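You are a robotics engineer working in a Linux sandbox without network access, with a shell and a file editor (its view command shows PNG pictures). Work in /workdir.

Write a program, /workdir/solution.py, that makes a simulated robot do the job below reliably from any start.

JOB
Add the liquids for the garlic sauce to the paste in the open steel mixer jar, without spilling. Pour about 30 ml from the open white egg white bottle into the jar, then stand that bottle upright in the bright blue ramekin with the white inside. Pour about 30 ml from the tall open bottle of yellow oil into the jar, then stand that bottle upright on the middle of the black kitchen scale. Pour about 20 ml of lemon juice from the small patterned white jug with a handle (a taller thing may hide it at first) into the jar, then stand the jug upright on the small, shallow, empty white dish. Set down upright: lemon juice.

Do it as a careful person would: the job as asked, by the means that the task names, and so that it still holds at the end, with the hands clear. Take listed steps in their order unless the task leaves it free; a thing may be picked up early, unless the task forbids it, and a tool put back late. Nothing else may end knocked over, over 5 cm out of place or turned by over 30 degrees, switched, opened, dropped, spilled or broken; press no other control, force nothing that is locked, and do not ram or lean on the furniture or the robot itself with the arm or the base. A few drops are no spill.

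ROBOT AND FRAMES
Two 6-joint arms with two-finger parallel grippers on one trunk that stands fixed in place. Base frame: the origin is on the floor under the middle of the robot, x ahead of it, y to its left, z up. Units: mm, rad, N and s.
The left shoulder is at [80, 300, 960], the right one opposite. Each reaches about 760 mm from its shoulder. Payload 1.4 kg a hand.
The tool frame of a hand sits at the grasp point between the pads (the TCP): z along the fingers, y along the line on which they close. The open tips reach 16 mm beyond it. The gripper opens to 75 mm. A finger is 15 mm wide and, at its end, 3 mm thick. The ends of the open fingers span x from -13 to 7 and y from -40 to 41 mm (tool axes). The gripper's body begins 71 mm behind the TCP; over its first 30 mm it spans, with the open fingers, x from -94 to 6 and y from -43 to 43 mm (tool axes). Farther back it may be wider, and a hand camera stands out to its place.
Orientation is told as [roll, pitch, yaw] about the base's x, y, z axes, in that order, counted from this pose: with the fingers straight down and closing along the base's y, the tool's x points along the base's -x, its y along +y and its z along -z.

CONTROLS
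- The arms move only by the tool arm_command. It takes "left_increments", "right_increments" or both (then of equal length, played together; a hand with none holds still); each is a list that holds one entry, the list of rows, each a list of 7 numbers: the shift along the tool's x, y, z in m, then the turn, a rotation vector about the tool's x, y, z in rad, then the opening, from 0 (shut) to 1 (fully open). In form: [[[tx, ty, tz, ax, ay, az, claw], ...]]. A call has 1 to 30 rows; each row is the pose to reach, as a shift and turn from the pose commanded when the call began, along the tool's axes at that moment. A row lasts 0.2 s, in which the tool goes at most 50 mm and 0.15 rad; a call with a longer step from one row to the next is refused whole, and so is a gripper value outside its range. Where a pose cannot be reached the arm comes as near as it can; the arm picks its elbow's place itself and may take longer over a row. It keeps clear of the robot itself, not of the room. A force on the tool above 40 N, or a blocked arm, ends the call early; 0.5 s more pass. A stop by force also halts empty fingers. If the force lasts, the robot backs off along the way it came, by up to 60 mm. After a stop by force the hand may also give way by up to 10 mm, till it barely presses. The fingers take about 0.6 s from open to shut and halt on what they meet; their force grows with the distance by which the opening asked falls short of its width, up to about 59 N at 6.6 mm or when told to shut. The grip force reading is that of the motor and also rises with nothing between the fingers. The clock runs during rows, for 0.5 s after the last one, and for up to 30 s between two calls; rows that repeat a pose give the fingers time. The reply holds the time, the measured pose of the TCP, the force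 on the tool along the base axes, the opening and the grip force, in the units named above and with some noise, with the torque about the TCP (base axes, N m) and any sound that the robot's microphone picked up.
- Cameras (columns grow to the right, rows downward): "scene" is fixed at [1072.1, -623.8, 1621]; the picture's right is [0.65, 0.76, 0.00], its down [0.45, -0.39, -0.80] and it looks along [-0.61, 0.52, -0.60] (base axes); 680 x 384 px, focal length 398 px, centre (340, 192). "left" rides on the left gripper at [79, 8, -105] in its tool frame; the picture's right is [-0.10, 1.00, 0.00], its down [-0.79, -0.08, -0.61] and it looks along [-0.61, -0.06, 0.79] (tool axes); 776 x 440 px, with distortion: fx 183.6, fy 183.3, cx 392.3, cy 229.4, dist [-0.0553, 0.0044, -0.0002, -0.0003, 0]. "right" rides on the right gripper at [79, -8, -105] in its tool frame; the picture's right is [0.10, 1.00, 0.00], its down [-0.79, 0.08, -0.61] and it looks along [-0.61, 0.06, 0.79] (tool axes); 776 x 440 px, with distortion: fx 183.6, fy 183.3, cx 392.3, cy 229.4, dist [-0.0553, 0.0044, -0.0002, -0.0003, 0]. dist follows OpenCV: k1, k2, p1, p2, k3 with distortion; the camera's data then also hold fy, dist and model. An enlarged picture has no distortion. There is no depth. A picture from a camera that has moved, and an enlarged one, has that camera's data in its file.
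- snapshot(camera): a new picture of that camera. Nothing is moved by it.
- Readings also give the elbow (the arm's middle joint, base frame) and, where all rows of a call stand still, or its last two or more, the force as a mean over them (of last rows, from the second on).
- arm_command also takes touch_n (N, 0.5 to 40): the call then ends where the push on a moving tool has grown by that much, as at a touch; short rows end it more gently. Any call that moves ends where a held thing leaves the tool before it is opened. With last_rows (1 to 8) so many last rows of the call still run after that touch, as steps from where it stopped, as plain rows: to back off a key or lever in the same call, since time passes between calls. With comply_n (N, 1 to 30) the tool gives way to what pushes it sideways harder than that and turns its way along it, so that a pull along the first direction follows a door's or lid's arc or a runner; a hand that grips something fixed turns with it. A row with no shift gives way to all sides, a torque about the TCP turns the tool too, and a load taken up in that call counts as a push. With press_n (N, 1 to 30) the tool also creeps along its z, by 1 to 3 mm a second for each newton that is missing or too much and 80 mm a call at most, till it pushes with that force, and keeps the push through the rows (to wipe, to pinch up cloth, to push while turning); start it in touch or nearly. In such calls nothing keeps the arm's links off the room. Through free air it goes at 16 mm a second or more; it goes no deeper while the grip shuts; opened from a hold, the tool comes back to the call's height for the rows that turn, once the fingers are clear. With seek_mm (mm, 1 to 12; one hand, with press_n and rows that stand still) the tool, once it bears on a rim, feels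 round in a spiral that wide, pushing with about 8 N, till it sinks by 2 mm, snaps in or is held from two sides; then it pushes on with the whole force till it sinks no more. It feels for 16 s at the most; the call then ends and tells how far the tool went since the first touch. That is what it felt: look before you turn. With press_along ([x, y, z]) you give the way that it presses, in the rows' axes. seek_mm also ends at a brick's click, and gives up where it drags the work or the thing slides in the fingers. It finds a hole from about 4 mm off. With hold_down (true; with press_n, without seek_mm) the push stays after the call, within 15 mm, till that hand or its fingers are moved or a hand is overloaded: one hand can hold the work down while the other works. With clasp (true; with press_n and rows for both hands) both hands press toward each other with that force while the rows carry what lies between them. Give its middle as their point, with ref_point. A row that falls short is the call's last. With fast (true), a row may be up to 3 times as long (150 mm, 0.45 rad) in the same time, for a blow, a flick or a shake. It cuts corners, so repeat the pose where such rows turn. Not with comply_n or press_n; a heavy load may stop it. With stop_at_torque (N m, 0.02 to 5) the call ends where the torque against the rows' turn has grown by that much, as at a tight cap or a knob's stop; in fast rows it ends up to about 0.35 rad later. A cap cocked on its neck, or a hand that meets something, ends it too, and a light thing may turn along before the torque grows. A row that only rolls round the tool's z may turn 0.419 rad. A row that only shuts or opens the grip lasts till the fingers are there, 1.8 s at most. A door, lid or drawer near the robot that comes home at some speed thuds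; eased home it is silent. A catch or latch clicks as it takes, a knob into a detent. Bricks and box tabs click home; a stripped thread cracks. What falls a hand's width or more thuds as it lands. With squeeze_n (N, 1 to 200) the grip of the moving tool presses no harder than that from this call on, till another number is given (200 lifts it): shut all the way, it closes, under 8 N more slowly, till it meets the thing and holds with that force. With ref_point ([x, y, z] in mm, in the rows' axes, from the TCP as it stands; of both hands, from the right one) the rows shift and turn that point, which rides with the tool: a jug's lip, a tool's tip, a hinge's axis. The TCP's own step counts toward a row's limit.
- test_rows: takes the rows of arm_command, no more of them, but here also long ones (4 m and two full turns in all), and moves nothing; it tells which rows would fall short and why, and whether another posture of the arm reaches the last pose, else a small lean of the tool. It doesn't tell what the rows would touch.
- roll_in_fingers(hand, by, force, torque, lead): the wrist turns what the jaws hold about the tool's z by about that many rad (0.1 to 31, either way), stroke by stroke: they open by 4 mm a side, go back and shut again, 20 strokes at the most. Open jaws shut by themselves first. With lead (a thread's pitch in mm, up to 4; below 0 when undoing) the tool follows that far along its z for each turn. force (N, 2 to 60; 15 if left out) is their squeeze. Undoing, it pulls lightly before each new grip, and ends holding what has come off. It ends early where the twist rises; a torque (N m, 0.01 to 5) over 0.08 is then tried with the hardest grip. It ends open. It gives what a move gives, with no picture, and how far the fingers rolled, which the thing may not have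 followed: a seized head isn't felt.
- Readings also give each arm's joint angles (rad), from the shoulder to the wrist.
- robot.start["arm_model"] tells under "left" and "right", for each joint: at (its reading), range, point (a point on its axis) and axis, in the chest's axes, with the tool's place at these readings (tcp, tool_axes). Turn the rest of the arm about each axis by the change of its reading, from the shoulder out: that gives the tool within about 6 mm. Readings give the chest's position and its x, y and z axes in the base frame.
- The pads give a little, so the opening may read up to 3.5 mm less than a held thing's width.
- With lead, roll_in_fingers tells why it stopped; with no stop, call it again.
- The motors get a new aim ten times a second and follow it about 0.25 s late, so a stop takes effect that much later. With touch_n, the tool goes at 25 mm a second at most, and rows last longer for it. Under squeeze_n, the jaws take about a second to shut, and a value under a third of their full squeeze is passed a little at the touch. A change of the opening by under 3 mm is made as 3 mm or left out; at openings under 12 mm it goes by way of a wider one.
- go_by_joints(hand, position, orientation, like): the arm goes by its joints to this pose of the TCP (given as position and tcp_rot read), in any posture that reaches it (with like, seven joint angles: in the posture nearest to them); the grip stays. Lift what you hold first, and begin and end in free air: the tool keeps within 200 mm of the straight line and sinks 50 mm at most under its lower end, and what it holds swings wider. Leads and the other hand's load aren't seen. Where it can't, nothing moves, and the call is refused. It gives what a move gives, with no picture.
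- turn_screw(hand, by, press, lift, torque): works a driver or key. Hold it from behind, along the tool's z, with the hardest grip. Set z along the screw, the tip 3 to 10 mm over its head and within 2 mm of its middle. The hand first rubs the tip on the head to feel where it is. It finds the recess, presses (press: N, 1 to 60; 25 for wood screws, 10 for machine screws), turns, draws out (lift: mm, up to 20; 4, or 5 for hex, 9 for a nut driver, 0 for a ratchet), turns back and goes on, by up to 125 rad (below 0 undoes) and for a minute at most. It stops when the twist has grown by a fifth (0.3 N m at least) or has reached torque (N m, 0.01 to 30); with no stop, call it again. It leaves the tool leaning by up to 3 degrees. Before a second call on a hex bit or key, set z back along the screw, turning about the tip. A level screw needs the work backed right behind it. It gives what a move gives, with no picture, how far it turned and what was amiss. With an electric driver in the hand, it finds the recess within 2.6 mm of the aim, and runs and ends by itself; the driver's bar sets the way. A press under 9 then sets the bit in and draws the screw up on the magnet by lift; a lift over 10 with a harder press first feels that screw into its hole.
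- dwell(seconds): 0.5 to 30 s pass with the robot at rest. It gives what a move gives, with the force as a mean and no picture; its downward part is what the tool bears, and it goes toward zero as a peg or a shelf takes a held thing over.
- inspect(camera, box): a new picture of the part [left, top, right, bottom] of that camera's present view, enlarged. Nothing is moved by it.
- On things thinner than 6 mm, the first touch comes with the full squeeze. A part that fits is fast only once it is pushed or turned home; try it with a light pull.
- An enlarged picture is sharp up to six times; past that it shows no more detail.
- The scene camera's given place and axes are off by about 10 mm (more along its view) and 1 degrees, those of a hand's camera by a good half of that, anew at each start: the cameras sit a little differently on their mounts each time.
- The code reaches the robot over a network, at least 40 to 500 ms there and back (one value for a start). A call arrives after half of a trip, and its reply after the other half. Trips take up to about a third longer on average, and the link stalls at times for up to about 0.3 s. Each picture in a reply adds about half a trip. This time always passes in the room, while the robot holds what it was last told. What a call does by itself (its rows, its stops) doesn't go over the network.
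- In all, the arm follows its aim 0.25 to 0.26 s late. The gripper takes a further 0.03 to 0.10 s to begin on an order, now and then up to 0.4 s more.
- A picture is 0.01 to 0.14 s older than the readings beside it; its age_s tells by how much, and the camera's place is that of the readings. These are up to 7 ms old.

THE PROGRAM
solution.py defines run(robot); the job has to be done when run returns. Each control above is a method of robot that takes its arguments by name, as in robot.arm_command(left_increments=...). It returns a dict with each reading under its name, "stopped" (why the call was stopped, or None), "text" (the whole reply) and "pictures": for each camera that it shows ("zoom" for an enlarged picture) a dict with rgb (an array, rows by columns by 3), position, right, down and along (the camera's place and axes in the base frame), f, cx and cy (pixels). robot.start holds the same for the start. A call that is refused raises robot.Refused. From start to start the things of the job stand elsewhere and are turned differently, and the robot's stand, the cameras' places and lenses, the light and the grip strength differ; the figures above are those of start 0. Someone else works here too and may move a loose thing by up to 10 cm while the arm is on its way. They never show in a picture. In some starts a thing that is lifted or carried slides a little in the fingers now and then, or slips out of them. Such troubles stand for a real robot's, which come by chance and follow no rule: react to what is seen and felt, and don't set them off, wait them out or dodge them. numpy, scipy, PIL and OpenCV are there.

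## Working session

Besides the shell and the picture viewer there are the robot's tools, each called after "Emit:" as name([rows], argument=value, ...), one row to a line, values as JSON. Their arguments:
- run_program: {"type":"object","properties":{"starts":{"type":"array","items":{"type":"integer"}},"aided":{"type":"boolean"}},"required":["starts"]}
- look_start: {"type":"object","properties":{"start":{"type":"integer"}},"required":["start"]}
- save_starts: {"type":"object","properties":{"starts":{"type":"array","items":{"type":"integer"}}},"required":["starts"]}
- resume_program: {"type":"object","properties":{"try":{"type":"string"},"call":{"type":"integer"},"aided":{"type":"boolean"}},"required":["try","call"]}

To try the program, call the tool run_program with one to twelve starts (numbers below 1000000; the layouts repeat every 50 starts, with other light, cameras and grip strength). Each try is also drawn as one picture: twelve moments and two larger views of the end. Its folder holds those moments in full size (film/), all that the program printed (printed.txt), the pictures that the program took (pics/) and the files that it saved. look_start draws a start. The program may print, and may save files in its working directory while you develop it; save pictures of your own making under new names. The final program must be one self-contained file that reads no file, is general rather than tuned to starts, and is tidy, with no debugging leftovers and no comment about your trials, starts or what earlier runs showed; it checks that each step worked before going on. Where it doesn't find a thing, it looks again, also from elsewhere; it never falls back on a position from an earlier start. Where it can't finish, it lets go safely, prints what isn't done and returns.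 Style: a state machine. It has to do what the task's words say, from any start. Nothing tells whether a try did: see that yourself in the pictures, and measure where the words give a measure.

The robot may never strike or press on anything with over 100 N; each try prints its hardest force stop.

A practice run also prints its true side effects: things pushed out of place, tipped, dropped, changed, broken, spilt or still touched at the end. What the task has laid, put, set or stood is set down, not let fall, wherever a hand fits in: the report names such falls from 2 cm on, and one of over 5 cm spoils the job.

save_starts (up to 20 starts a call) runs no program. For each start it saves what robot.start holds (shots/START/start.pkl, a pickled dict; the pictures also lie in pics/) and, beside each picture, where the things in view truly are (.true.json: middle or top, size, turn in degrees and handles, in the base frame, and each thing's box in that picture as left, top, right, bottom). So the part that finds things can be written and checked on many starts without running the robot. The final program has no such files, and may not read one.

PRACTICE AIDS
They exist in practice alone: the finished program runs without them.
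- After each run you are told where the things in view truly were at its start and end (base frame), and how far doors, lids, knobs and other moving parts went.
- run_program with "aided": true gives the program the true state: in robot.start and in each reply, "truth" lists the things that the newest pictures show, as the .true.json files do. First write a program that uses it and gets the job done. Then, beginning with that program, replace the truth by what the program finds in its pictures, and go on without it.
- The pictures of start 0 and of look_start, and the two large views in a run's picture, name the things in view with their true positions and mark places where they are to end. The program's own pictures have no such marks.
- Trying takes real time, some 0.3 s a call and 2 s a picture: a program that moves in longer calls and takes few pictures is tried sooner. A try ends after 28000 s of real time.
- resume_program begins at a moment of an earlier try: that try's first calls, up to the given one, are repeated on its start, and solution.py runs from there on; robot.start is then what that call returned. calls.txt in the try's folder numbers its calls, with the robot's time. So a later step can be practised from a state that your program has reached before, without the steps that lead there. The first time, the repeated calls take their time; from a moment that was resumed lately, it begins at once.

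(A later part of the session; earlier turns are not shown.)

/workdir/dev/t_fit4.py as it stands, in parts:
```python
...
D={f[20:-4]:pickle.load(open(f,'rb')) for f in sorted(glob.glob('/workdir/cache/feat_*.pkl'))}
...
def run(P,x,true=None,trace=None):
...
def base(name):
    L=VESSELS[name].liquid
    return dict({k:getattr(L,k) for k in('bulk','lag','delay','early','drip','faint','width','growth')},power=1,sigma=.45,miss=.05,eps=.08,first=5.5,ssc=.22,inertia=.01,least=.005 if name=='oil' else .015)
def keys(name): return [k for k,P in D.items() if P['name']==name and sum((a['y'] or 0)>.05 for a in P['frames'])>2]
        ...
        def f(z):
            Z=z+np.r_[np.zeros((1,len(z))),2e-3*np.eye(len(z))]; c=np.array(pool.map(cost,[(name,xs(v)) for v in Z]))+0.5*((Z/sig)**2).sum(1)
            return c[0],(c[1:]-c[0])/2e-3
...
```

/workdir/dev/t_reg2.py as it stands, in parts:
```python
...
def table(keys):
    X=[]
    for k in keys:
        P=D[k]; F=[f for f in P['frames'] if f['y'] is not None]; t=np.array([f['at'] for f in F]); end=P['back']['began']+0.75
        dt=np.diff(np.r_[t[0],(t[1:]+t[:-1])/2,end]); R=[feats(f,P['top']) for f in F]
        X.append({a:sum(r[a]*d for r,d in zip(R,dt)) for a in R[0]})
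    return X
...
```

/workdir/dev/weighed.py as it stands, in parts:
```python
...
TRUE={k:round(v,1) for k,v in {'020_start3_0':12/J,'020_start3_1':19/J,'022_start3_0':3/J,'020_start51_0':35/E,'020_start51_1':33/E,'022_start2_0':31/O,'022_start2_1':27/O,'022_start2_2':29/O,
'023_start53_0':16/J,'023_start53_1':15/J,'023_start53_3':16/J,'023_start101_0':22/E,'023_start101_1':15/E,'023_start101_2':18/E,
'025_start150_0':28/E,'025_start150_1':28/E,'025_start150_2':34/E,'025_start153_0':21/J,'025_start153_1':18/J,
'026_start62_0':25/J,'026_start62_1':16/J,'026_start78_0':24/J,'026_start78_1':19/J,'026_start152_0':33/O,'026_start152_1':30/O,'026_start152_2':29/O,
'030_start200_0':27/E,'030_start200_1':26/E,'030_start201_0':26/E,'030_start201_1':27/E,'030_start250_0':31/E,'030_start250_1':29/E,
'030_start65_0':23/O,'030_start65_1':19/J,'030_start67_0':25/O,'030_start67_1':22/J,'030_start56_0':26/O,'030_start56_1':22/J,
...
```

```bash
cd /workdir/dev; cat t_fit4.py; echo ------; cat t_reg2.py; echo -----; cat t_fake.py; echo ----; cat t_feat2.py; echo; cat weighed.py
```

```text
import sys; sys.path.insert(0,'/workdir/dev')
import os; os.environ['OMP_NUM_THREADS']=os.environ['OPENBLAS_NUM_THREADS']='1'
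from util import *
from weighed import TRUE
from scipy.optimize import minimize
import multiprocessing as mp
D={f[20:-4]:pickle.load(open(f,'rb')) for f in sorted(glob.glob('/workdir/cache/feat_*.pkl'))}
TS=np.arange(100,30,-.25); CAP={k:capacity(SHAPES[k],VESSELS[k],TS) for k in VESSELS}
def run(P,x,true=None,trace=None):
    k=P['name']; T=TS; C=CAP[k]*x['bulk']; F=P['frames']
    j=next(i for i,a in enumerate(F) if (a['y'] or 0)>0.05 and a['tilt']>{'egg':65,'oil':78,'jug':56}[k]); i0=max(j-5,1); on=np.interp(-F[j]['tilt'],-T,C); F=F[i0-1:]
    fill,sp,sc=np.ix_(on+np.linspace(-25,45,100)*(0.6 if k=='jug' else 1.0),np.linspace(0,1,5),np.linspace(-2,2,7))
    b=-0.5*(0*sp+sc**2)+0*fill; b=b-np.log(np.exp(b).sum()); sp=x['early']*sp; sc=np.exp(x['ssc']*sc)*x['width']
    S=dict(p=0*fill*sp,t=F[0]['t'],f=0*fill*sp); H=[(F[0]['t'],F[0]['tilt'])]; last=F[0]['t']
    def until(t1):
        if t1<=S['t']: return S['f']
        ts=np.linspace(S['t'],t1,2+int((t1-S['t'])/0.15)); dt=ts[1]-ts[0]
        for tilt in np.interp(ts[1:]-x['delay'],*np.array(H).T):
            raw=fill-S['p']-np.interp(-tilt,-T,C); over=np.maximum(raw,0)
            fl=(over/x['lag'])**x['power']+x['drip']*np.clip((raw+sp)/2,0,1)*np.exp(-S['p']/x['first'])
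            S['f']=S['f']+(fl-S['f'])*(1-math.exp(-dt/x['inertia'])); S['p']=S['p']+S['f']*dt
        S['t']=t1; return S['f']
    for f in F[1:]:
        if f['t']!=last: H+=[(f['began']+0.25,H[-1][1]),(f['t']-0.2,f['tilt'])]; last=f['t']
        q=until(f['at'])
        if f['y'] is None: continue
        noticed=0.02+(0.98-x['miss'])*(1-np.exp(-q/x['faint']))
        if f['y']<x['least']: b=b+np.log(1-noticed)
        else:
            e=np.log(f['y']/(sc*(q+x['eps'])**x['growth']))/x['sigma']; b=b+np.log(noticed)-3*np.log1p(e**2/5)-np.log(x['sigma'])-0.97
    B=P['back']
    if B: H+=[(B['began']+0.25,H[-1][1]),(B['t']-0.2,B['tilt'])]; until(B['t']+1)
    else: until(S['t']+1)
    poured=S['p']; w=np.exp(b-b.max()); m=(w*poured).sum()/w.sum(); sd=math.sqrt(max((w*poured**2).sum()/w.sum()-m*m,0))
    if true is not None: b=b-0.5*((poured-true)/1.5)**2
    return np.log(np.exp(b-b.max()).sum())+b.max(),m,sd
def base(name):
    L=VESSELS[name].liquid
    return dict({k:getattr(L,k) for k in('bulk','lag','delay','early','drip','faint','width','growth')},power=1,sigma=.45,miss=.05,eps=.08,first=5.5,ssc=.22,inertia=.01,least=.005 if name=='oil' else .015)
def keys(name): return [k for k,P in D.items() if P['name']==name and sum((a['y'] or 0)>.05 for a in P['frames'])>2]
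def report(name,x):
    print(name,{k:round(v,2) for k,v in x.items()}); tot=0; E=[]
    for key in keys(name):
        l,m,sd=run(D[key],x,TRUE.get(key)); tot+=l; print(f'  {key[:3]}.{key[9:]} {TRUE.get(key,"")} {m:.1f}+-{sd:.1f}',end=';')
        if key in TRUE: E.append(math.log(m/TRUE[key]))
    print('\n   ll',round(tot,1),'bias %.3f sd %.3f'%(np.mean(E),np.std(E)),flush=True)
def cost(a):
    name,x=a; return -sum(run(D[k],x,TRUE.get(k))[0] for k in keys(name))
def fitted(name,x0,free,it=20):
    def xs(z): return {**x0,**{k:x0[k]*math.exp(v) for k,v in zip(free,z)}}
    sig=np.array([0.08 if k=='bulk' else 0.6 for k in free])
    with mp.Pool(2) as pool:
        def f(z):
            Z=z+np.r_[np.zeros((1,len(z))),2e-3*np.eye(len(z))]; c=np.array(pool.map(cost,[(name,xs(v)) for v in Z]))+0.5*((Z/sig)**2).sum(1)
            return c[0],(c[1:]-c[0])/2e-3
        return xs(minimize(f,np.zeros(len(free)),jac=True,method='L-BFGS-B',options=dict(maxiter=it)).x)
if __name__=='__main__':
    name=sys.argv[1]; x0={**base(name),**eval('dict(%s)'%sys.argv[2])}; report(name,x0)
    if len(sys.argv)>3: report(name,fitted(name,x0,sys.argv[3].split(',')))
------
from t_fit4 import *
from scipy.optimize import nnls
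import itertools
def feats(f,top):
    out=dict.fromkeys(['ncap','capA','nd','area','sqrt','a15','len','rs','wet','y'],0.); 
    if not f['y']: return out
    m=np.zeros((len(f['clear']),240),np.uint8); m[tuple(f['cells'].T)]=1+f['dark']; W=(f['rows']+WPAD)*.3
    n,lab,st,cen=cv2.connectedComponentsWithStats((m==2).astype(np.uint8)); A=st[1:,4]*.09; g=(np.sqrt((top+.3*cen[1:,1])/70))**GP
    out.update(nd=g.sum(),area=(A*g).sum(),sqrt=(np.sqrt(A)*g).sum(),a15=(A**1.5*g).sum(),len=(st[1:,3]*.3*g).sum(),rs=np.sqrt((m==2).sum(1)*.3).sum()*.3)
    n,lab,st,cen=cv2.connectedComponentsWithStats((m==1).astype(np.uint8)); A=st[1:,4]*.09
    out.update(ncap=np.maximum(np.round(A[A>2]/8),1).sum(),capA=A.sum())
    out={k:v/W for k,v in out.items()}; out.update(wet=1.,y=f['y']); return out
WPAD,GP=15,0
def table(keys):
    X=[]
    for k in keys:
        P=D[k]; F=[f for f in P['frames'] if f['y'] is not None]; t=np.array([f['at'] for f in F]); end=P['back']['began']+0.75
        dt=np.diff(np.r_[t[0],(t[1:]+t[:-1])/2,end]); R=[feats(f,P['top']) for f in F]
        X.append({a:sum(r[a]*d for r,d in zip(R,dt)) for a in R[0]})
    return X
if __name__=='__main__':
    K=[k for k in keys('oil') if k in TRUE]; Y=np.array([TRUE[k] for k in K]); X=table(K); N=np.array([sum(bool(f['y']) for f in D[k]['frames']) for k in K])
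    for k,x,y,n in zip(K,X,Y,N):
        F=D[k]['frames']; c=np.flatnonzero(F[-1]['clear'])[[0,-1]]*.3+D[k]['top']
        print(k[:3]+k[9:].ljust(6),y,'n',n,'win',c.round(),'tilt %.1f'%F[-1]['tilt'],' '.join(f'{a} {v:.2f}' for a,v in x.items()),'ratio %.1f'%(y/x['y']))
    w=1/np.sqrt(.07**2+.25/N); out=[]
    for n in(1,2,3):
        for c in itertools.combinations(X[0],n):
            A=np.array([[x[a] for a in c] for x in X]); e=[]
            for i in range(len(Y)):
                m=np.arange(len(Y))!=i; e.append(A[i]@nnls((A/Y[:,None]*w[:,None])[m],w[m])[0]/Y[i]-1)
            co=nnls(A/Y[:,None]*w[:,None],w)[0]
            if co.min()>0: out.append((np.sqrt(np.average(np.square(e),weights=w*w)),c,co.round(2),(np.array(e)*100).round().astype(int)))
    np.set_printoptions(linewidth=200)
    for o in sorted(out,key=lambda o:o[0])[:10]+[o for o in out if len(o[1])==1]: print(round(o[0],3),*o[1:])
-----
"""closed-loop check of Job.pour/measure against a fake world"""
from util import *
import sol,sys,types
rng=np.random.default_rng(1)
def sim(name,trip,fill,verbose=False):
    v=VESSELS[name]; L=v.liquid; tl=np.arange(100,30,-.25); keeps=L.bulk*capacity(SHAPES[name],v,tl)*math.exp(.07*rng.normal())
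    lag=L.lag*math.exp(.25*rng.normal()); early=rng.uniform(0,L.early); sc=L.width*math.exp(L.doubt*rng.normal())
    S=dict(t=0,p=0,f=0,mx=0,now=0.,tilt=v.dry_tilt+3.,n=0,stuck=0); H=[(0,S['tilt'])]
    def until(t1):
        while S['t']<t1:
            over=fill-S['p']-np.interp(-np.interp(S['t']-L.delay,*np.array(H).T),-tl,keeps)
            S['f']=max(over,0)/lag+L.drip*np.clip((over+early)/2,0,1)*math.exp(-S['p']/5.5); S['p']+=S['f']*.05; S['t']+=.05; S['mx']=max(S['mx'],S['f'])
    j=Job.__new__(Job); j.vessel=v; j.thing=types.SimpleNamespace(name=name,pose=None); j.poured={name:0.}; j.looks=0; j.tilt=S['tilt']; j.rig=rig=types.SimpleNamespace(time=0.,began=0.,pause=0.)
    j.dose=d=Dose(SHAPES[name],v,0,S['tilt']); S['now']=2.
    def tip_by(step,pace):
        j.tilt+=step; rows=math.ceil(abs(step)*DEG/pace[1]/.2+1e-6); rows+=min(rows-1,2); began=S['now']+trip/2; t=began+.2*rows+.5
        before=S['tilt']; S['stuck']+=step
        if abs(S['stuck'])>rng.uniform(0,.5): S['tilt']+=S['stuck']; S['stuck']=0
        H.extend([(began+.25,before),(t-.2,S['tilt'])]); rig.began,rig.pause,rig.time=began,began-rig.time,t; S['now']=t+trip/2
        j.thing.pose=pose(rot(np.array([1.,0,0]),S['tilt']*DEG),np.zeros(3))
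    def width():
        until(S['now']+trip/2-.07); S['now']+=1.5*trip+.11; S['n']+=1
        return (0 if rng.random()>.95*(1-math.exp(-S['f']/L.faint)) else sc*(S['f']+.08)**L.growth*math.exp(.45*rng.standard_t(5))),.07
    j.tip_by=tip_by; j.watch=types.SimpleNamespace(width=width); sol.time=types.SimpleNamespace(sleep=lambda s:S.update(now=S['now']+s))
    st=j.pour
    while st.__name__!='tip_back':
        st=st()
        if verbose: print(f'{st.__name__} {d.time:.1f}/{S["t"]:.1f} {S["tilt"]:.1f} f {S["f"]:.1f}/{d.mean(d.flow):.1f} p {S["p"]:.1f}/{d.mean(d.poured):.1f}')
    tip_by(-10,BRISK); d.history+=[(rig.began+.25,d.history[-1][1]),(rig.time-.2,S['tilt'])]; d.run_until(rig.time+1); until(rig.time+1)
    return S['p'],d.mean(d.poured),S['mx'],S['n'],S['t']
if __name__=='__main__':
  for name in sys.argv[1].split(','):
    for kw in eval(sys.argv[2]):
        for k,x in kw.items(): setattr(VESSELS[name].liquid,k,x)
        for trip in(.06,.2,.65):
            R=np.array([sim(name,trip,VESSELS[name].liquid.filling*rng.uniform(.75,1.3)) for _ in range(40)])
            print(name,kw,trip,'true',R[:,0].mean().round(1),R[:,0].std().round(1),R[:,0].min().round(),R[:,0].max().round(),'est',R[:,1].mean().round(1),R[:,1].std().round(1),'peak',R[:,2].mean().round(1),R[:,2].max().round(1),'n,t',R[:,3:].mean(0).round(),flush=True)
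----
"""per-frame features of all logged pours -> cache/feat_<run>_<k>.pkl"""
from t_gauge import *
import multiprocessing as mp
def one(r):
    for k,p in enumerate(pours(r)):
        if p['name'] not in NAMES_ or not p['shots'] or 'age' not in p['shots'][0]: continue
        g=Gauge(view_of(p['d'],p['g']),p['g']['jar'],p['g']['lip'],VESSELS[p['name']].liquid); F=[]
        for e in p['shots']:
            try: w=g.width(view_of(p['d'],e),e['parts'])
            except Failed: w=None
            m=g.shown[1] if w is not None else np.zeros((1,1))
            F.append(dict(y=w,rows=g.rows,cells=np.argwhere(m>0).astype(np.int16),dark=m[m>0]>.5,clear=(g.free&g.mouth)[:,100:140].all(1),at=e.get('at',e['t']+min(.4*e['pause'],.6)-e['age']),**{a:e[a] for a in('tilt','t','began','pause','age','n')}))
        pickle.dump(dict(name=p['name'],frames=F,top=g.corner[1],g={a:p['g'].get(a) for a in('t','tilt','camera')},back=p['back']),open(f'/workdir/cache/feat_{r[8:]}_{k}.pkl','wb'))
NAMES_=sys.argv[1].split(',')
if __name__=='__main__':
    R=[r for a in sys.argv[2:] for r in sorted(glob.glob('../runs/'+a+'*')) if os.path.exists(r+'/log.pkl')]
    with mp.Pool(2) as P: P.map(one,R,1)

E,O,J=1.03,0.92,1.03
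TRUE={k:round(v,1) for k,v in {'020_start3_0':12/J,'020_start3_1':19/J,'022_start3_0':3/J,'020_start51_0':35/E,'020_start51_1':33/E,'022_start2_0':31/O,'022_start2_1':27/O,'022_start2_2':29/O,
'023_start53_0':16/J,'023_start53_1':15/J,'023_start53_3':16/J,'023_start101_0':22/E,'023_start101_1':15/E,'023_start101_2':18/E,
'025_start150_0':28/E,'025_start150_1':28/E,'025_start150_2':34/E,'025_start153_0':21/J,'025_start153_1':18/J,
'026_start62_0':25/J,'026_start62_1':16/J,'026_start78_0':24/J,'026_start78_1':19/J,'026_start152_0':33/O,'026_start152_1':30/O,'026_start152_2':29/O,
'030_start200_0':27/E,'030_start200_1':26/E,'030_start201_0':26/E,'030_start201_1':27/E,'030_start250_0':31/E,'030_start250_1':29/E,
'030_start65_0':23/O,'030_start65_1':19/J,'030_start67_0':25/O,'030_start67_1':22/J,'030_start56_0':26/O,'030_start56_1':22/J,
'034_start152_0':24/O,'034_start152_1':25/O,'034_start16_0':27/O,'034_start17_0':30/O,'034_start17_1':22/O,'034_start24_0':21/O,'034_start26_0':19/O,
'034_start31_0':21/O,'034_start31_1':21/O,'034_start31_2':21/J,'034_start32_0':23/O,'034_start32_2':25/J,'034_start33_0':24/O,'034_start33_1':18/O,'034_start33_2':25/J,
}.items()}
```

```bash
cd /workdir/dev; cat ../src/60_plan.py | sed -n 1,70p; ls ../cache | grep feat | wc -l; python3 t_reg2.py
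```

```text
# ---------------------------------------------------------------- planning

AMPLE = 35.0
STANDOFF = 85.0
OVERSHOOT = 26.0    # how far the open fingers go past the jug to turn its handle away


@dataclass
class Liquid:
    """How much is wanted of a liquid, and how it runs. Amounts are in ml."""

    dose: float
    filling: float      # roughly, in its vessel
    bulk: float         # what its vessel keeps of it, over what the vessel's shape lets expect
    lag: float          # what stands over the lip runs off in about so many seconds
    delay: float        # seconds till the stream answers a tilt
    early: float        # drops may come when it is still this far from the lip
    drip: float         # and they make so many ml/s at first
    faint: float        # a flow under this often shows in no picture
    width: float        # mm of stream that a picture shows at 1 ml/s
    doubt: float        # the share by which that may be off
    growth: float       # the power of the flow by which it grows
    smear: float        # the length in mm over which its stream looks the same
    head: float         # what is to stand over the lip while it is poured
    looks: int          # pictures of the stream at each tilt


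@dataclass
class Vessel:
    """How a vessel is gripped and poured, and where it ends. Angles are in degrees."""

    label: str
    goal: str
    weight: float       # roughly, in N
    grips: tuple        # height of the grip and dip of the fingers, the best first
    highest_grip: float
    ahead: float        # how far its axis stands beyond the grasp point
    lip: tuple          # radius and height of its rim
    lead: float         # how far the lip goes past the jar's middle
    gap: float          # how high it should stay over the jar's rim where it would hide its own stream
    asides: tuple       # angles between the fingers and the way it tips, the best first
    crossing: float     # what it costs to tip it toward the arm's own side, where it hides the jar
    dry_tilt: float     # up to here nothing runs out
    steepest: float
    wall: float
    liquid: Liquid


EGG_WHITE = Liquid(30, 160, 0.9, 3.9, 0.2, 12, 0.62, 0.9, 0.37, 0.22, 1.15, 0.9, 11.5, 2)
OIL = Liquid(30, 265, 1.13, 7.6, 0.65, 2.1, 0.55, 0.2, 0.086, 0.1, 1.05, 0.45, 14, 5)
LEMON_JUICE = Liquid(20, 60, 0.91, 2.5, 0.25, 3.7, 0.44, 0.35, 0.45, 0.22, 0.45, 0.45, 6.5, 3)
VESSELS = {
    'egg': Vessel('egg white bottle', 'ramekin', 1.8, ((79, 20), (84, 15), (73, 25), (70, 31), (70, 38)), 95, 3,
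                  (13, 138), -12, 20, (70, 60, 80, 50, 90), 20, 52, 96, 1.5, EGG_WHITE),
    'oil': Vessel('oil bottle', 'scale', 2.6, ((92, 16), (90, 21), (90, 25), (98, 10), (100, 25)), 130, 3,
                  (12, 218), -12, 20, (80, 70, 90, 60), 25, 62, 96, 1.5, OIL),
    'jug': Vessel('lemon juice jug', 'dish', 1.5, ((65, 23), (64, 28), (67, 20), (64, 35), (64, 43)), 76, 5,
                  (23, 80), 6, 45, (45, 53, 61, 69, 77, 85), 2, 47, 86, 2.5, LEMON_JUICE),
}
# Where a vessel's foot rests on each of the goals, in the goal's frame.
SEATS = {'ramekin': (0, 0, 8), 'scale': (17, 0, 18), 'dish': (0, 0, 8)}


def raised(T, height):
    return shift(0, 0, height) @ T


def drawn_back(T, distance):
    return T @ shift(0, 0, -distance)

105
0222_0    33.7 n 20 win [ 43. 104.] tilt 88.7 ncap 0.55 capA 4.12 nd 0.79 area 3.38 sqrt 1.47 a15 9.12 len 2.32 rs 2.72 wet 19.66 y 3.14 ratio 10.7
0222_1    29.3 n 24 win [ 43. 104.] tilt 89.2 ncap 0.79 capA 5.87 nd 0.49 area 3.16 sqrt 1.09 a15 11.54 len 1.75 rs 2.30 wet 23.07 y 2.90 ratio 10.1
0222_2    31.5 n 23 win [ 43. 103.] tilt 90.8 ncap 0.57 capA 4.08 nd 0.75 area 3.73 sqrt 1.51 a15 10.56 len 2.60 rs 3.04 wet 22.01 y 3.46 ratio 9.1
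026152_0  35.9 n 6 win [ 43. 104.] tilt 85.6 ncap 0.43 capA 3.06 nd 0.47 area 4.33 sqrt 1.38 a15 14.57 len 2.27 rs 3.09 wet 19.93 y 3.38 ratio 10.6
026152_1  32.6 n 7 win [ 44. 104.] tilt 87.5 ncap 0.49 capA 4.04 nd 0.82 area 4.96 sqrt 1.79 a15 16.56 len 2.96 rs 3.68 wet 21.78 y 4.06 ratio 8.0
026152_2  31.5 n 5 win [ 44. 104.] tilt 89.1 ncap 0.48 capA 3.79 nd 0.83 area 4.61 sqrt 1.69 a15 16.75 len 2.84 rs 3.51 wet 17.25 y 3.86 ratio 8.2
03056_0   28.3 n 17 win [ 44. 105.] tilt 86.6 ncap 0.55 capA 3.80 nd 0.53 area 2.02 sqrt 0.94 a15 4.89 len 1.45 rs 1.68 wet 21.47 y 2.08 ratio 13.6
03065_0   25.0 n 16 win [ 42. 104.] tilt 87.9 ncap 0.43 capA 3.24 nd 0.46 area 2.44 sqrt 0.94 a15 7.21 len 1.43 rs 1.80 wet 16.46 y 2.14 ratio 11.7
03067_0   27.2 n 14 win [ 41. 104.] tilt 85.4 ncap 0.72 capA 5.72 nd 0.49 area 2.20 sqrt 0.96 a15 5.60 len 1.70 rs 1.86 wet 22.63 y 2.47 ratio 11.0
034152_0  26.1 n 20 win [ 41. 105.] tilt 85.6 ncap 0.76 capA 6.45 nd 0.56 area 2.13 sqrt 1.03 a15 4.76 len 1.50 rs 1.74 wet 26.19 y 2.39 ratio 10.9
034152_1  27.2 n 18 win [ 42. 103.] tilt 86.8 ncap 0.73 capA 6.12 nd 0.63 area 2.64 sqrt 1.18 a15 6.72 len 1.60 rs 2.00 wet 23.11 y 2.59 ratio 10.5
03416_0   29.3 n 42 win [49. 90.] tilt 87.9 ncap 0.65 capA 4.41 nd 0.53 area 2.59 sqrt 1.04 a15 7.74 len 1.60 rs 1.97 wet 20.21 y 2.41 ratio 12.1
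03417_0   32.6 n 56 win [ 42. 102.] tilt 87.8 ncap 0.60 capA 4.47 nd 0.61 area 3.30 sqrt 1.23 a15 11.62 len 2.04 rs 2.52 wet 20.97 y 2.98 ratio 11.0
03417_1   23.9 n 49 win [ 43. 103.] tilt 89.5 ncap 0.35 capA 2.69 nd 0.52 area 3.10 sqrt 1.13 a15 9.83 len 2.08 rs 2.47 wet 17.65 y 2.73 ratio 8.8
03424_0   22.8 n 53 win [ 43. 102.] tilt 83.7 ncap 0.48 capA 3.64 nd 0.44 area 1.86 sqrt 0.83 a15 4.87 len 1.31 rs 1.52 wet 18.27 y 1.91 ratio 12.0
03426_0   20.7 n 48 win [ 40. 104.] tilt 83.6 ncap 0.53 capA 4.17 nd 0.40 area 2.00 sqrt 0.79 a15 6.31 len 1.27 rs 1.53 wet 17.31 y 1.95 ratio 10.6
03431_0   22.8 n 29 win [ 43. 100.] tilt 88.7 ncap 0.92 capA 6.70 nd 0.46 area 2.03 sqrt 0.84 a15 6.04 len 1.44 rs 1.66 wet 22.55 y 2.33 ratio 9.8
03431_1   22.8 n 25 win [ 42. 104.] tilt 88.3 ncap 0.60 capA 4.55 nd 0.51 area 1.99 sqrt 0.91 a15 5.14 len 1.49 rs 1.67 wet 18.94 y 2.15 ratio 10.6
03432_0   25.0 n 40 win [49. 95.] tilt 84.6 ncap 0.62 capA 4.57 nd 0.59 area 2.61 sqrt 1.12 a15 6.92 len 1.51 rs 1.93 wet 23.69 y 2.41 ratio 10.4
03433_0   26.1 n 54 win [50. 88.] tilt 85.0 ncap 0.46 capA 3.33 nd 0.62 area 3.07 sqrt 1.25 a15 8.80 len 1.79 rs 2.28 wet 16.95 y 2.62 ratio 10.0
03433_1   19.6 n 60 win [49. 87.] tilt 85.2 ncap 0.54 capA 3.87 nd 0.42 area 2.29 sqrt 0.91 a15 6.41 len 1.47 rs 1.79 wet 19.69 y 2.19 ratio 8.9
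0.101 ('nd', 'a15', 'wet') [21.65  0.61  0.46] [ -8  -5   4 -24  18  17 -16 -13 -11   4   5 -13 -10   7 -10  -1   6   0  13   3  15]
0.107 ('sqrt', 'wet') [15.12  0.47] [ -8  -7   6 -17  16   8 -15 -13  -8   7   6 -15 -14   7  -9  -4   2  -1  13   4  20]
0.107 ('nd', 'wet', 'y') [17.82  0.31  3.89] [ -5  -9   8 -26  16  14 -16 -14  -7   6   6 -15 -13   8  -9  -3   8   2  11   3  17]
0.107 ('capA', 'sqrt') [ 1.34 18.49] [ -3  -4   7 -18  20  16 -21 -13  -7   7  11 -15 -13   3 -12  -3  12   0   8   7  14]
0.108 ('nd', 'wet') [32.08  0.41] [ -1 -15   5 -35   9   9  -9 -14  -8  12  10 -14 -15   0  -6  -4   7   6  16   5  12]
0.108 ('capA', 'nd', 'a15') [ 1.21 28.38  0.65] [ -1  -3   5 -29  22  27 -22 -13 -11   4  11 -13  -9   3 -13  -1  16   2   8   7   6]
0.108 ('nd', 'area', 'wet') [18.88  2.48  0.44] [ -7  -9   6 -26  17  12 -15 -12 -10   6   6 -14 -13   7  -9  -3   5   0  14   4  19]
0.108 ('ncap', 'sqrt') [10.61 18.21] [ -3  -4   7 -18  18  15 -20 -14  -8   3   8 -13 -13   2 -12  -4  17   0   8   7  16]
0.109 ('sqrt', 'a15', 'wet') [11.68  0.34  0.52] [-12  -3   4 -14  18  11 -17 -12  -9   5   4 -15 -13   9 -10  -2   4  -3  12   1  20]
0.109 ('capA', 'nd', 'y') [ 0.76 19.78  4.67] [ -1  -7   9 -28  19  20 -20 -14  -7   5   9 -15 -11   7 -12  -3  16   3   6   5  11]
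0.283 ('ncap',) [41.16] [-33  12 -26 -51 -38 -38 -21 -30   9  21  11  -9 -26 -42 -15   5  77   8   3 -28  15]
0.29 ('capA',) [5.45] [-34  10 -30 -54 -33 -35 -27 -30  15  38  24 -19 -26 -40 -14  11  70   9   0 -32   8]
0.125 ('nd',) [47.52] [ 12 -21  13 -38  21  26 -12 -13 -15   2  11 -14 -12   3  -9  -8  -4   6  13  15   1]
0.177 ('area',) [9.53] [ -4   3  14  15  47  40 -33  -7 -23 -23  -8 -17  -4  26 -23  -8 -16 -17  -1  13  13]
0.133 ('sqrt',) [23.88] [  5 -11  15  -9  32  29 -21 -10 -16  -6   4 -16 -11  14 -14 -10 -12  -5   7  16  12]
0.256 ('a15',) [3.13] [-16  25   5  28  62  69 -46 -10 -36 -43 -23 -18  13  33 -34  -5 -18 -30 -14   6   3]
0.163 ('len',) [14.89] [  2 -11  25  -6  36  35 -24 -15  -7 -15 -13 -19  -7  34 -15  -9  -6  -3 -11   2  13]
0.165 ('rs',) [12.29] [ -1  -4  20   6  40  38 -28 -12 -16 -18 -10 -18  -5  31 -19 -10 -11 -10  -5   8  14]
0.177 ('wet',) [1.24] [-28  -3 -14 -32 -18 -32  -6 -19   3  26   5 -15 -21  -9  -1   4  24   3  19 -21  27]
0.121 ('y',) [10.2] [ -5   1  13  -4  28  25 -25 -13  -8  -7  -3 -17  -7  18 -16  -4   5  -4  -2   3  16]
```

```bash
cd /workdir/dev; time python3 t_fit4.py oil ""; time python3 t_fit4.py jug ""; time python3 t_fit4.py egg ""
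```

```text
oil {'bulk': 1.13, 'lag': 7.6, 'delay': 0.65, 'early': 2.1, 'drip': 0.55, 'faint': 0.2, 'width': 0.09, 'growth': 1.05, 'power': 1, 'sigma': 0.45, 'miss': 0.05, 'eps': 0.08, 'first': 5.5, 'ssc': 0.22, 'inertia': 0.01, 'least': 0.01}
  022.2_0 33.7 38.3+-2.9;  022.2_1 29.3 31.9+-1.6;  022.2_2 31.5 29.3+-2.0;  023.5_1  43.6+-3.6;  025.61_1  29.5+-2.2;  025.8_1  43.4+-1.9;  026.152_0 35.9 30.3+-4.5;  026.152_1 32.6 34.0+-5.2;  026.152_2 31.5 28.3+-5.1;  026.25_1  30.7+-4.0;  027.14_1  36.1+-2.6;  027.15_1  39.2+-1.8;  027.16_1  37.9+-4.1;  027.17_1  29.1+-1.4;  027.18_1  34.0+-2.7;  027.20_1  33.6+-3.1;  027.21_1  33.4+-3.8;  027.4_1  39.1+-2.9;  030.24_1  36.1+-3.2;  030.26_1  32.1+-2.2;  030.56_0 28.3 35.0+-3.4;  030.65_0 25.0 32.0+-1.9;  030.67_0 27.2 32.9+-2.9;  034.152_0 26.1 31.9+-2.7;  034.152_1 27.2 31.1+-3.3;  034.16_0 29.3 30.1+-0.9;  034.17_0 32.6 31.2+-4.2;  034.17_1 23.9 31.1+-2.0;  034.24_0 22.8 35.6+-3.3;  034.26_0 20.7 30.6+-1.0;  034.31_0 22.8 31.1+-2.0;  034.31_1 22.8 30.7+-2.3;  034.32_0 25.0 40.8+-4.2;  034.33_0 26.1 31.0+-3.5;  034.33_1 19.6 30.4+-1.9;
   ll -1211.3 bias 0.175 sd 0.182
jug {'bulk': 0.91, 'lag': 2.5, 'delay': 0.25, 'early': 3.7, 'drip': 0.44, 'faint': 0.35, 'width': 0.45, 'growth': 0.45, 'power': 1, 'sigma': 0.45, 'miss': 0.05, 'eps': 0.08, 'first': 5.5, 'ssc': 0.22, 'inertia': 0.01, 'least': 0.01}
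  020.3_0 11.7 15.1+-2.4;  020.3_1 18.4 17.5+-2.3;  023.53_0 15.5 17.7+-1.8;  023.53_1 14.6 15.6+-1.5;  023.53_3 15.5 16.5+-1.3;  023.5_2  17.4+-1.8;  025.153_0 20.4 20.1+-2.7;  025.153_1 17.5 19.2+-2.2;  025.153_2  4.5+-1.6;  025.8_2  20.7+-2.8;  026.25_2  20.5+-2.9;  026.62_0 24.3 20.1+-2.9;  026.62_1 15.5 16.2+-2.5;  026.78_0 23.3 20.1+-3.0;  026.78_1 18.4 19.5+-2.7;  027.14_2  20.0+-2.2;  027.15_2  20.3+-2.7;  027.16_2  20.0+-2.3;  027.17_2  19.7+-2.3;  027.18_2  20.3+-2.8;  027.20_2  19.9+-2.3;  027.21_2  21.1+-3.1;  027.4_2  20.5+-2.9;  030.24_2  20.0+-2.2;  030.26_2  20.3+-2.6;  030.56_1 21.4 19.6+-2.7;  030.65_1 18.4 19.6+-3.2;  030.67_1 21.4 20.4+-2.6;  034.31_2 20.4 20.1+-2.3;  034.32_2 24.3 19.9+-1.7;  034.33_2 24.3 19.4+-1.9;
   ll -546.1 bias -0.012 sd 0.126
egg {'bulk': 0.9, 'lag': 3.9, 'delay': 0.2, 'early': 12, 'drip': 0.62, 'faint': 0.9, 'width': 0.37, 'growth': 1.15, 'power': 1, 'sigma': 0.45, 'miss': 0.05, 'eps': 0.08, 'first': 5.5, 'ssc': 0.22, 'inertia': 0.01, 'least': 0.01}
  020.51_0 34.0 28.2+-3.0;  020.51_1 32.0 29.0+-2.9;  022.100_0  16.9+-1.8;  023.101_0 21.4 25.2+-2.6;  023.101_1 14.6 14.6+-1.5;  023.101_2 17.5 19.4+-1.5;  023.5_0  22.8+-1.9;  025.150_0 27.2 28.9+-3.0;  025.150_1 27.2 28.6+-3.5;  025.150_2 33.0 28.7+-2.8;  025.61_0  29.2+-3.3;  025.8_0  28.5+-3.1;  026.25_0  29.5+-3.4;  027.14_0  29.6+-2.8;  027.15_0  29.9+-3.0;  027.16_0  29.6+-2.9;  027.17_0  29.1+-2.2;  027.18_0  29.3+-2.9;  027.20_0  29.9+-3.9;  027.21_0  29.2+-3.4;  027.4_0  29.3+-2.2;  030.200_0 26.2 29.0+-3.3;  030.200_1 25.2 28.3+-2.1;  030.201_0 25.2 28.4+-4.2;  030.201_1 26.2 27.3+-2.0;  030.24_0  29.4+-2.4;  030.250_0 30.1 29.4+-2.9;  030.250_1 28.2 29.5+-2.5;  030.26_0  29.4+-2.3;
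   ll -510.0 bias 0.025 sd 0.100
real	0m0.944s
user	0m0.793s
sys	0m0.059s

real	0m0.787s
user	0m0.697s
sys	0m0.059s

real	0m0.903s
user	0m0.689s
sys	0m0.082s
```

```bash
cd /workdir/dev; time python3 t_fit4.py oil "ssc=.1,least=.009" bulk,lag,delay,early,drip,faint,width,growth,sigma,first,eps | tail -3
```

```text
oil {'bulk': 1.11, 'lag': 11.29, 'delay': 0.47, 'early': 2.54, 'drip': 0.61, 'faint': 0.24, 'width': 0.07, 'growth': 1.45, 'power': 1, 'sigma': 0.54, 'miss': 0.05, 'eps': 0.12, 'first': 13.23, 'ssc': 0.1, 'inertia': 0.01, 'least': 0.01}
  022.2_0 33.7 32.5+-2.2;  022.2_1 29.3 29.3+-1.6;  022.2_2 31.5 30.6+-2.6;  023.5_1  29.3+-2.3;  025.61_1  24.5+-1.9;  025.8_1  32.9+-3.6;  026.152_0 35.9 28.4+-3.8;  026.152_1 32.6 32.7+-4.0;  026.152_2 31.5 26.4+-3.7;  026.25_1  22.1+-2.9;  027.14_1  27.2+-2.7;  027.15_1  29.1+-1.6;  027.16_1  33.7+-4.8;  027.17_1  25.0+-1.4;  027.18_1  23.4+-3.0;  027.20_1  27.0+-2.2;  027.21_1  31.8+-5.0;  027.4_1  29.5+-2.6;  030.24_1  27.9+-2.5;  030.26_1  25.6+-2.2;  030.56_0 28.3 27.5+-2.6;  030.65_0 25.0 27.5+-1.3;  030.67_0 27.2 22.5+-2.3;  034.152_0 26.1 28.5+-2.2;  034.152_1 27.2 27.6+-2.4;  034.16_0 29.3 27.0+-1.0;  034.17_0 32.6 29.7+-1.1;  034.17_1 23.9 24.6+-1.2;  034.24_0 22.8 23.3+-1.6;  034.26_0 20.7 25.9+-1.5;  034.31_0 22.8 22.6+-2.1;  034.31_1 22.8 23.7+-1.2;  034.32_0 25.0 27.1+-2.0;  034.33_0 26.1 25.1+-2.9;  034.33_1 19.6 25.3+-1.4;
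   ll -1074.9 bias -0.003 sd 0.116
real	0m39.296s
user	1m9.142s
sys	0m0.172s
```

```bash
cd /workdir/dev; cat > t_blend.py <<'E'
from t_reg2 import *
K=[k for k in keys('oil') if k in TRUE]; Y=np.array([TRUE[k] for k in K]); X=table(K); N=np.array([sum(bool(f['y']) for f in D[k]['frames']) for k in K])
x={**base('oil'),**dict(bulk=1.11,lag=11.3,delay=.47,early=2.54,drip=.61,faint=.24,width=.072,growth=1.45,sigma=.54,eps=.12,first=13.2,ssc=.1,least=.009)}
M=np.array([run(D[k],x)[1] for k in K]); w=1/(.07**2+.25/N)
def sc(e): 
    e=np.log(e/Y); b=np.average(e,weights=w); return '%.3f %.3f'%(b,np.sqrt(np.average((e-b)**2,weights=w))), (100*(e-b)).round().astype(int)
np.set_printoptions(linewidth=200)
def powint(k,p,cap=9):
    P=D[k]; F=[f for f in P['frames'] if f['y'] is not None]; t=np.array([f['at'] for f in F]); end=P['back']['began']+0.75
    dt=np.diff(np.r_[t[0],(t[1:]+t[:-1])/2,end]); y=np.minimum(np.array([f['y'] for f in F]),cap); return (np.where(y>.009,y,0)**p*dt).sum()
print('model',*sc(M))
for p in(.3,.4,.5,.6,.7,.8,1):
    e=np.array([powint(k,p) for k in K]); print('pow',p,*sc(e))
    e=e*np.exp(-np.average(np.log(e/Y),weights=w)); print('   blend',*sc((e+M)/2))
e=np.array([15.12*a['sqrt']+.47*a['wet'] for a in X]); print('sqrt+wet',*sc(e)); print('   blend',*sc((e+M)/2))
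print(N)
E
python3 t_blend.py
```

```text
model -0.005 0.114 [ -5  -1  -6 -27  -3 -20  -6   9 -22   7  -1  -9 -11   2   0  19  -4   3   6  -9  24]
pow 0.3 -0.934 0.127 [-19   1  -4 -21   0 -16  -9 -12   6  20   7 -14 -16   3  -1   3  18   6  13 -14  22]
   blend -0.001 0.109 [-12   0  -5 -24  -2 -18  -7  -1  -7  13   3 -12 -13   2   0  11   8   4   9 -12  23]
pow 0.4 -1.150 0.116 [-16   1  -1 -17   4 -10 -12 -11   4  17   6 -15 -15   5  -3   2  16   5  11 -11  21]
   blend -0.001 0.104 [-11   0  -4 -22   1 -15  -9  -1  -8  12   3 -12 -13   3  -1  11   7   4   8 -10  22]
pow 0.5 -1.360 0.107 [-14   1   2 -14   8  -4 -14 -10   3  14   5 -15 -14   7  -5   1  14   4   9  -9  19]
   blend -0.001 0.099 [-10   0  -2 -20   3 -12 -10  -1  -9  10   2 -12 -12   4  -2  10   6   3   7  -9  22]
pow 0.6 -1.565 0.102 [-11   1   4 -11  12   2 -16 -10   2  11   4 -16 -12   9  -6   0  13   3   7  -6  19]
   blend -0.001 0.095 [ -8   0  -1 -19   5  -9 -11  -1 -10   9   2 -12 -11   5  -3  10   5   3   6  -8  21]
pow 0.7 -1.766 0.100 [ -9   1   7  -9  16   7 -19 -10   0   7   3 -16 -11  11  -8  -1  11   2   5  -4  18]
   blend -0.001 0.092 [ -7   0   0 -17   7  -5 -12  -1 -10   7   1 -12 -11   7  -4  10   4   2   5  -7  21]
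pow 0.8 -1.962 0.101 [ -7   2   9  -6  19  13 -21 -10  -2   3   1 -16  -9  13 -10  -1   9   1   3  -1  17]
   blend -0.001 0.090 [ -6   0   2 -16   9  -2 -13  -1 -12   5   0 -12 -10   8  -5   9   3   1   4  -5  20]
pow 1 -2.343 0.115 [ -3   3  13  -2  26  24 -27 -12  -6  -5  -1 -15  -5  17 -14  -2   6  -2   0   4  15]
   blend 0.000 0.090 [ -4   1   4 -14  13   4 -16  -1 -14   1  -1 -12  -8  10  -7   9   1   0   3  -3  19]
sqrt+wet -0.012 0.097 [ -5  -6   6 -16  15   8 -14 -12  -7   8   7 -14 -13   7  -7  -2   3   0  13   4  17]
   blend -0.007 0.092 [ -6  -4   0 -21   6  -5 -10  -1 -14   7   3 -11 -12   4  -3   9   0   1   9  -3  21]
[20 24 23  6  7  5 17 16 14 20 18 42 56 49 53 48 29 25 40 54 60]
```

```bash
cd /workdir/dev; cat > t_blend2.py <<'E'
from t_fit4 import *
np.set_printoptions(linewidth=200)
for name in('egg','jug'):
    K=[k for k in keys(name) if k in TRUE]; Y=np.array([TRUE[k] for k in K]); N=np.array([sum(bool(f['y']) for f in D[k]['frames']) for k in K])
    x=base(name); M=np.array([run(D[k],x)[1] for k in K]); w=1/(.07**2+.25/N)
    def sc(e): 
        e=np.log(e/Y); b=np.average(e,weights=w); return '%.3f %.3f'%(b,np.sqrt(np.average((e-b)**2,weights=w))), (100*(e-b)).round().astype(int)
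    def powint(k,p,cap=9):
        P=D[k]; F=[f for f in P['frames'] if f['y'] is not None]; t=np.array([f['at'] for f in F]); end=P['back']['began']+0.5 if P['back'] else t[-1]+1
        dt=np.diff(np.r_[t[0],(t[1:]+t[:-1])/2,end]); y=np.minimum(np.array([f['y'] for f in F]),cap); return (np.where(y>.009,y,0)**p*dt).sum()
    print(name,'model',*sc(M))
    for p in(.3,.5,.8,1,1.3,1.6,2):
        e=np.array([powint(k,p) for k in K]); print('pow',p,*sc(e))
        e=e*np.exp(-np.average(np.log(e/Y),weights=w)); print('   blend',*sc((e+M)/2))
    print(N,K)
E
python3 t_blend2.py; time python3 t_fit4.py jug "least=.009" bulk,lag,delay,early,drip,faint,width,growth,sigma,first,eps | tail -3
```

```text
egg model 0.018 0.104 [-21 -12  15  -2   8   4   3 -16   8  10  10   2  -4   3]
pow 0.3 -0.746 0.233 [-28 -13  30  37  26 -14 -24 -30   2   6  14  27 -24 -14]
   blend 0.013 0.156 [-25 -13  22  19  17  -5 -10 -23   5   7  11  15 -14  -5]
pow 0.5 -0.823 0.175 [-25 -11  28  18  11 -11  -9 -18   3  15   4  30 -19 -11]
   blend 0.011 0.130 [-23 -12  22   8  10  -3  -3 -17   5  12   7  17 -12  -4]
pow 0.8 -0.920 0.166 [-22  -9  25  -9 -10  -6  14  -1   3  28 -11  35 -12  -8]
   blend 0.012 0.121 [-21 -11  20  -6   0  -1   8  -8   6  19   0  20  -8  -3]
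pow 1 -0.975 0.210 [-20  -9  22 -26 -23  -3  28  11   3  38 -20  39  -8  -6]
   blend 0.014 0.132 [-21 -11  18 -14  -7   0  15  -2   5  24  -4  22  -6  -2]
pow 1.3 -1.044 0.304 [-17  -8  18 -49 -43   3  47  27   3  52 -33  47  -2  -3]
   blend 0.021 0.166 [-20 -11  15 -24 -15   2  26   6   4  32 -10  26  -4  -1]
pow 1.6 -1.100 0.407 [-15  -8  13 -70 -63   9  66  42   1  66 -45  54   4   0]
   blend 0.031 0.208 [-20 -12  12 -32 -23   5  37  15   3  39 -16  29  -2  -1]
pow 2 -1.158 0.543 [-13  -9   6 -94 -88  18  90  62  -2  84 -61  65  10   4]
   blend 0.047 0.267 [-21 -14   7 -41 -32   7  52  26  -1  49 -23  34  -1   0]
[14 17 13 13 12 11  8 10 10  8 10 10 10 11] ['020_start51_0', '020_start51_1', '023_start101_0', '023_start101_1', '023_start101_2', '025_start150_0', '025_start150_1', '025_start150_2', '030_start200_0', '030_start200_1', '030_start201_0', '030_start201_1', '030_start250_0', '030_start250_1']
jug model -0.025 0.132 [ 28  -3  16   9   9   1  12 -17   7 -12   8  -7   9  -2   1 -18 -20]
pow 0.3 -0.503 0.290 [ 22 -20  50  33  42 -19   8 -22  17 -16 -12 -49  -6  -8  13 -19 -35]
   blend -0.007 0.203 [ 25 -12  34  21  27  -9   9 -20  12 -15  -2 -26   1  -5   7 -19 -28]
pow 0.5 -0.637 0.306 [ 24 -23  52  30  40 -16  18 -10  29 -11 -19 -65   0  -8  11 -25 -33]
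   blend -0.006 0.208 [ 25 -13  35  19  25  -8  14 -14  18 -12  -5 -33   4  -6   5 -22 -27]
pow 0.8 -0.813 0.350 [ 24 -25  56  23  35 -10  33   8  47  -5 -28 -90   9  -7   7 -35 -31]
   blend -0.003 0.222 [ 25 -14  37  15  22  -5  22  -4  28  -9  -9 -41   8  -6   3 -27 -26]
pow 1 -0.916 0.388 [  24  -26   59   19   31   -6   42   20   58   -1  -33 -105   15   -5    5  -42  -30]
   blend 0.000 0.235 [ 25 -15  39  13  19  -4  27   2  35  -8 -12 -46  11  -5   2 -31 -26]
pow 1.3 -1.052 0.454 [  22  -27   65   11   25    1   56   38   75    3  -43 -127   24    0    2  -53  -29]
   blend 0.007 0.260 [ 23 -16  42   8  15  -1  34  13  45  -6 -16 -52  15  -3   0 -36 -26]
pow 1.6 -1.167 0.529 [  18  -28   72    3   18    9   69   56   91    8  -52 -147   32    6   -1  -63  -29]
   blend 0.015 0.291 [ 21 -17  46   3  11   2  42  24  56  -4 -21 -57  19  -1  -3 -41 -27]
pow 2 -1.294 0.636 [  12  -28   84   -9   10   19   87   79  112   13  -66 -172   44   15   -4  -79  -30]
   blend 0.028 0.340 [ 17 -19  52  -4   5   7  52  39  69  -3 -27 -63  24   3  -5 -48 -29]
[ 9 11 19 16 18 12  9  8  6  6  6 10 11 10 17 22 30] ['020_start3_0', '020_start3_1', '023_start53_0', '023_start53_1', '023_start53_3', '025_start153_0', '025_start153_1', '026_start62_0', '026_start62_1', '026_start78_0', '026_start78_1', '030_start56_1', '030_start65_1', '030_start67_1', '034_start31_2', '034_start32_2', '034_start33_2']
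jug {'bulk': 0.95, 'lag': 1.88, 'delay': 0.17, 'early': 4.65, 'drip': 0.44, 'faint': 0.28, 'width': 0.41, 'growth': 0.45, 'power': 1, 'sigma': 0.52, 'miss': 0.05, 'eps': 0.07, 'first': 6.0, 'ssc': 0.22, 'inertia': 0.01, 'least': 0.01}
  020.3_0 11.7 16.5+-2.6;  020.3_1 18.4 18.7+-2.4;  023.53_0 15.5 18.5+-2.0;  023.53_1 14.6 15.9+-1.6;  023.53_3 15.5 17.4+-1.4;  023.5_2  18.2+-1.8;  025.153_0 20.4 21.2+-2.8;  025.153_1 17.5 20.0+-2.3;  025.153_2  4.3+-1.6;  025.8_2  22.4+-3.0;  026.25_2  22.0+-2.9;  026.62_0 24.3 21.8+-3.2;  026.62_1 15.5 17.1+-2.8;  026.78_0 23.3 21.6+-3.1;  026.78_1 18.4 21.0+-2.9;  027.14_2  21.4+-2.2;  027.15_2  21.7+-2.9;  027.16_2  21.2+-2.7;  027.17_2  21.2+-2.3;  027.18_2  21.4+-2.9;  027.20_2  21.3+-2.4;  027.21_2  22.2+-3.0;  027.4_2  21.9+-3.1;  030.24_2  21.6+-2.3;  030.26_2  21.3+-2.6;  030.56_1 21.4 21.0+-3.0;  030.65_1 18.4 21.6+-3.9;  030.67_1 21.4 21.9+-2.6;  034.31_2 20.4 21.6+-2.5;  034.32_2 24.3 21.1+-1.9;  034.33_2 24.3 20.7+-2.0;
   ll -535.6 bias 0.052 sd 0.124
real	0m23.495s
user	0m44.904s
sys	0m0.103s
```

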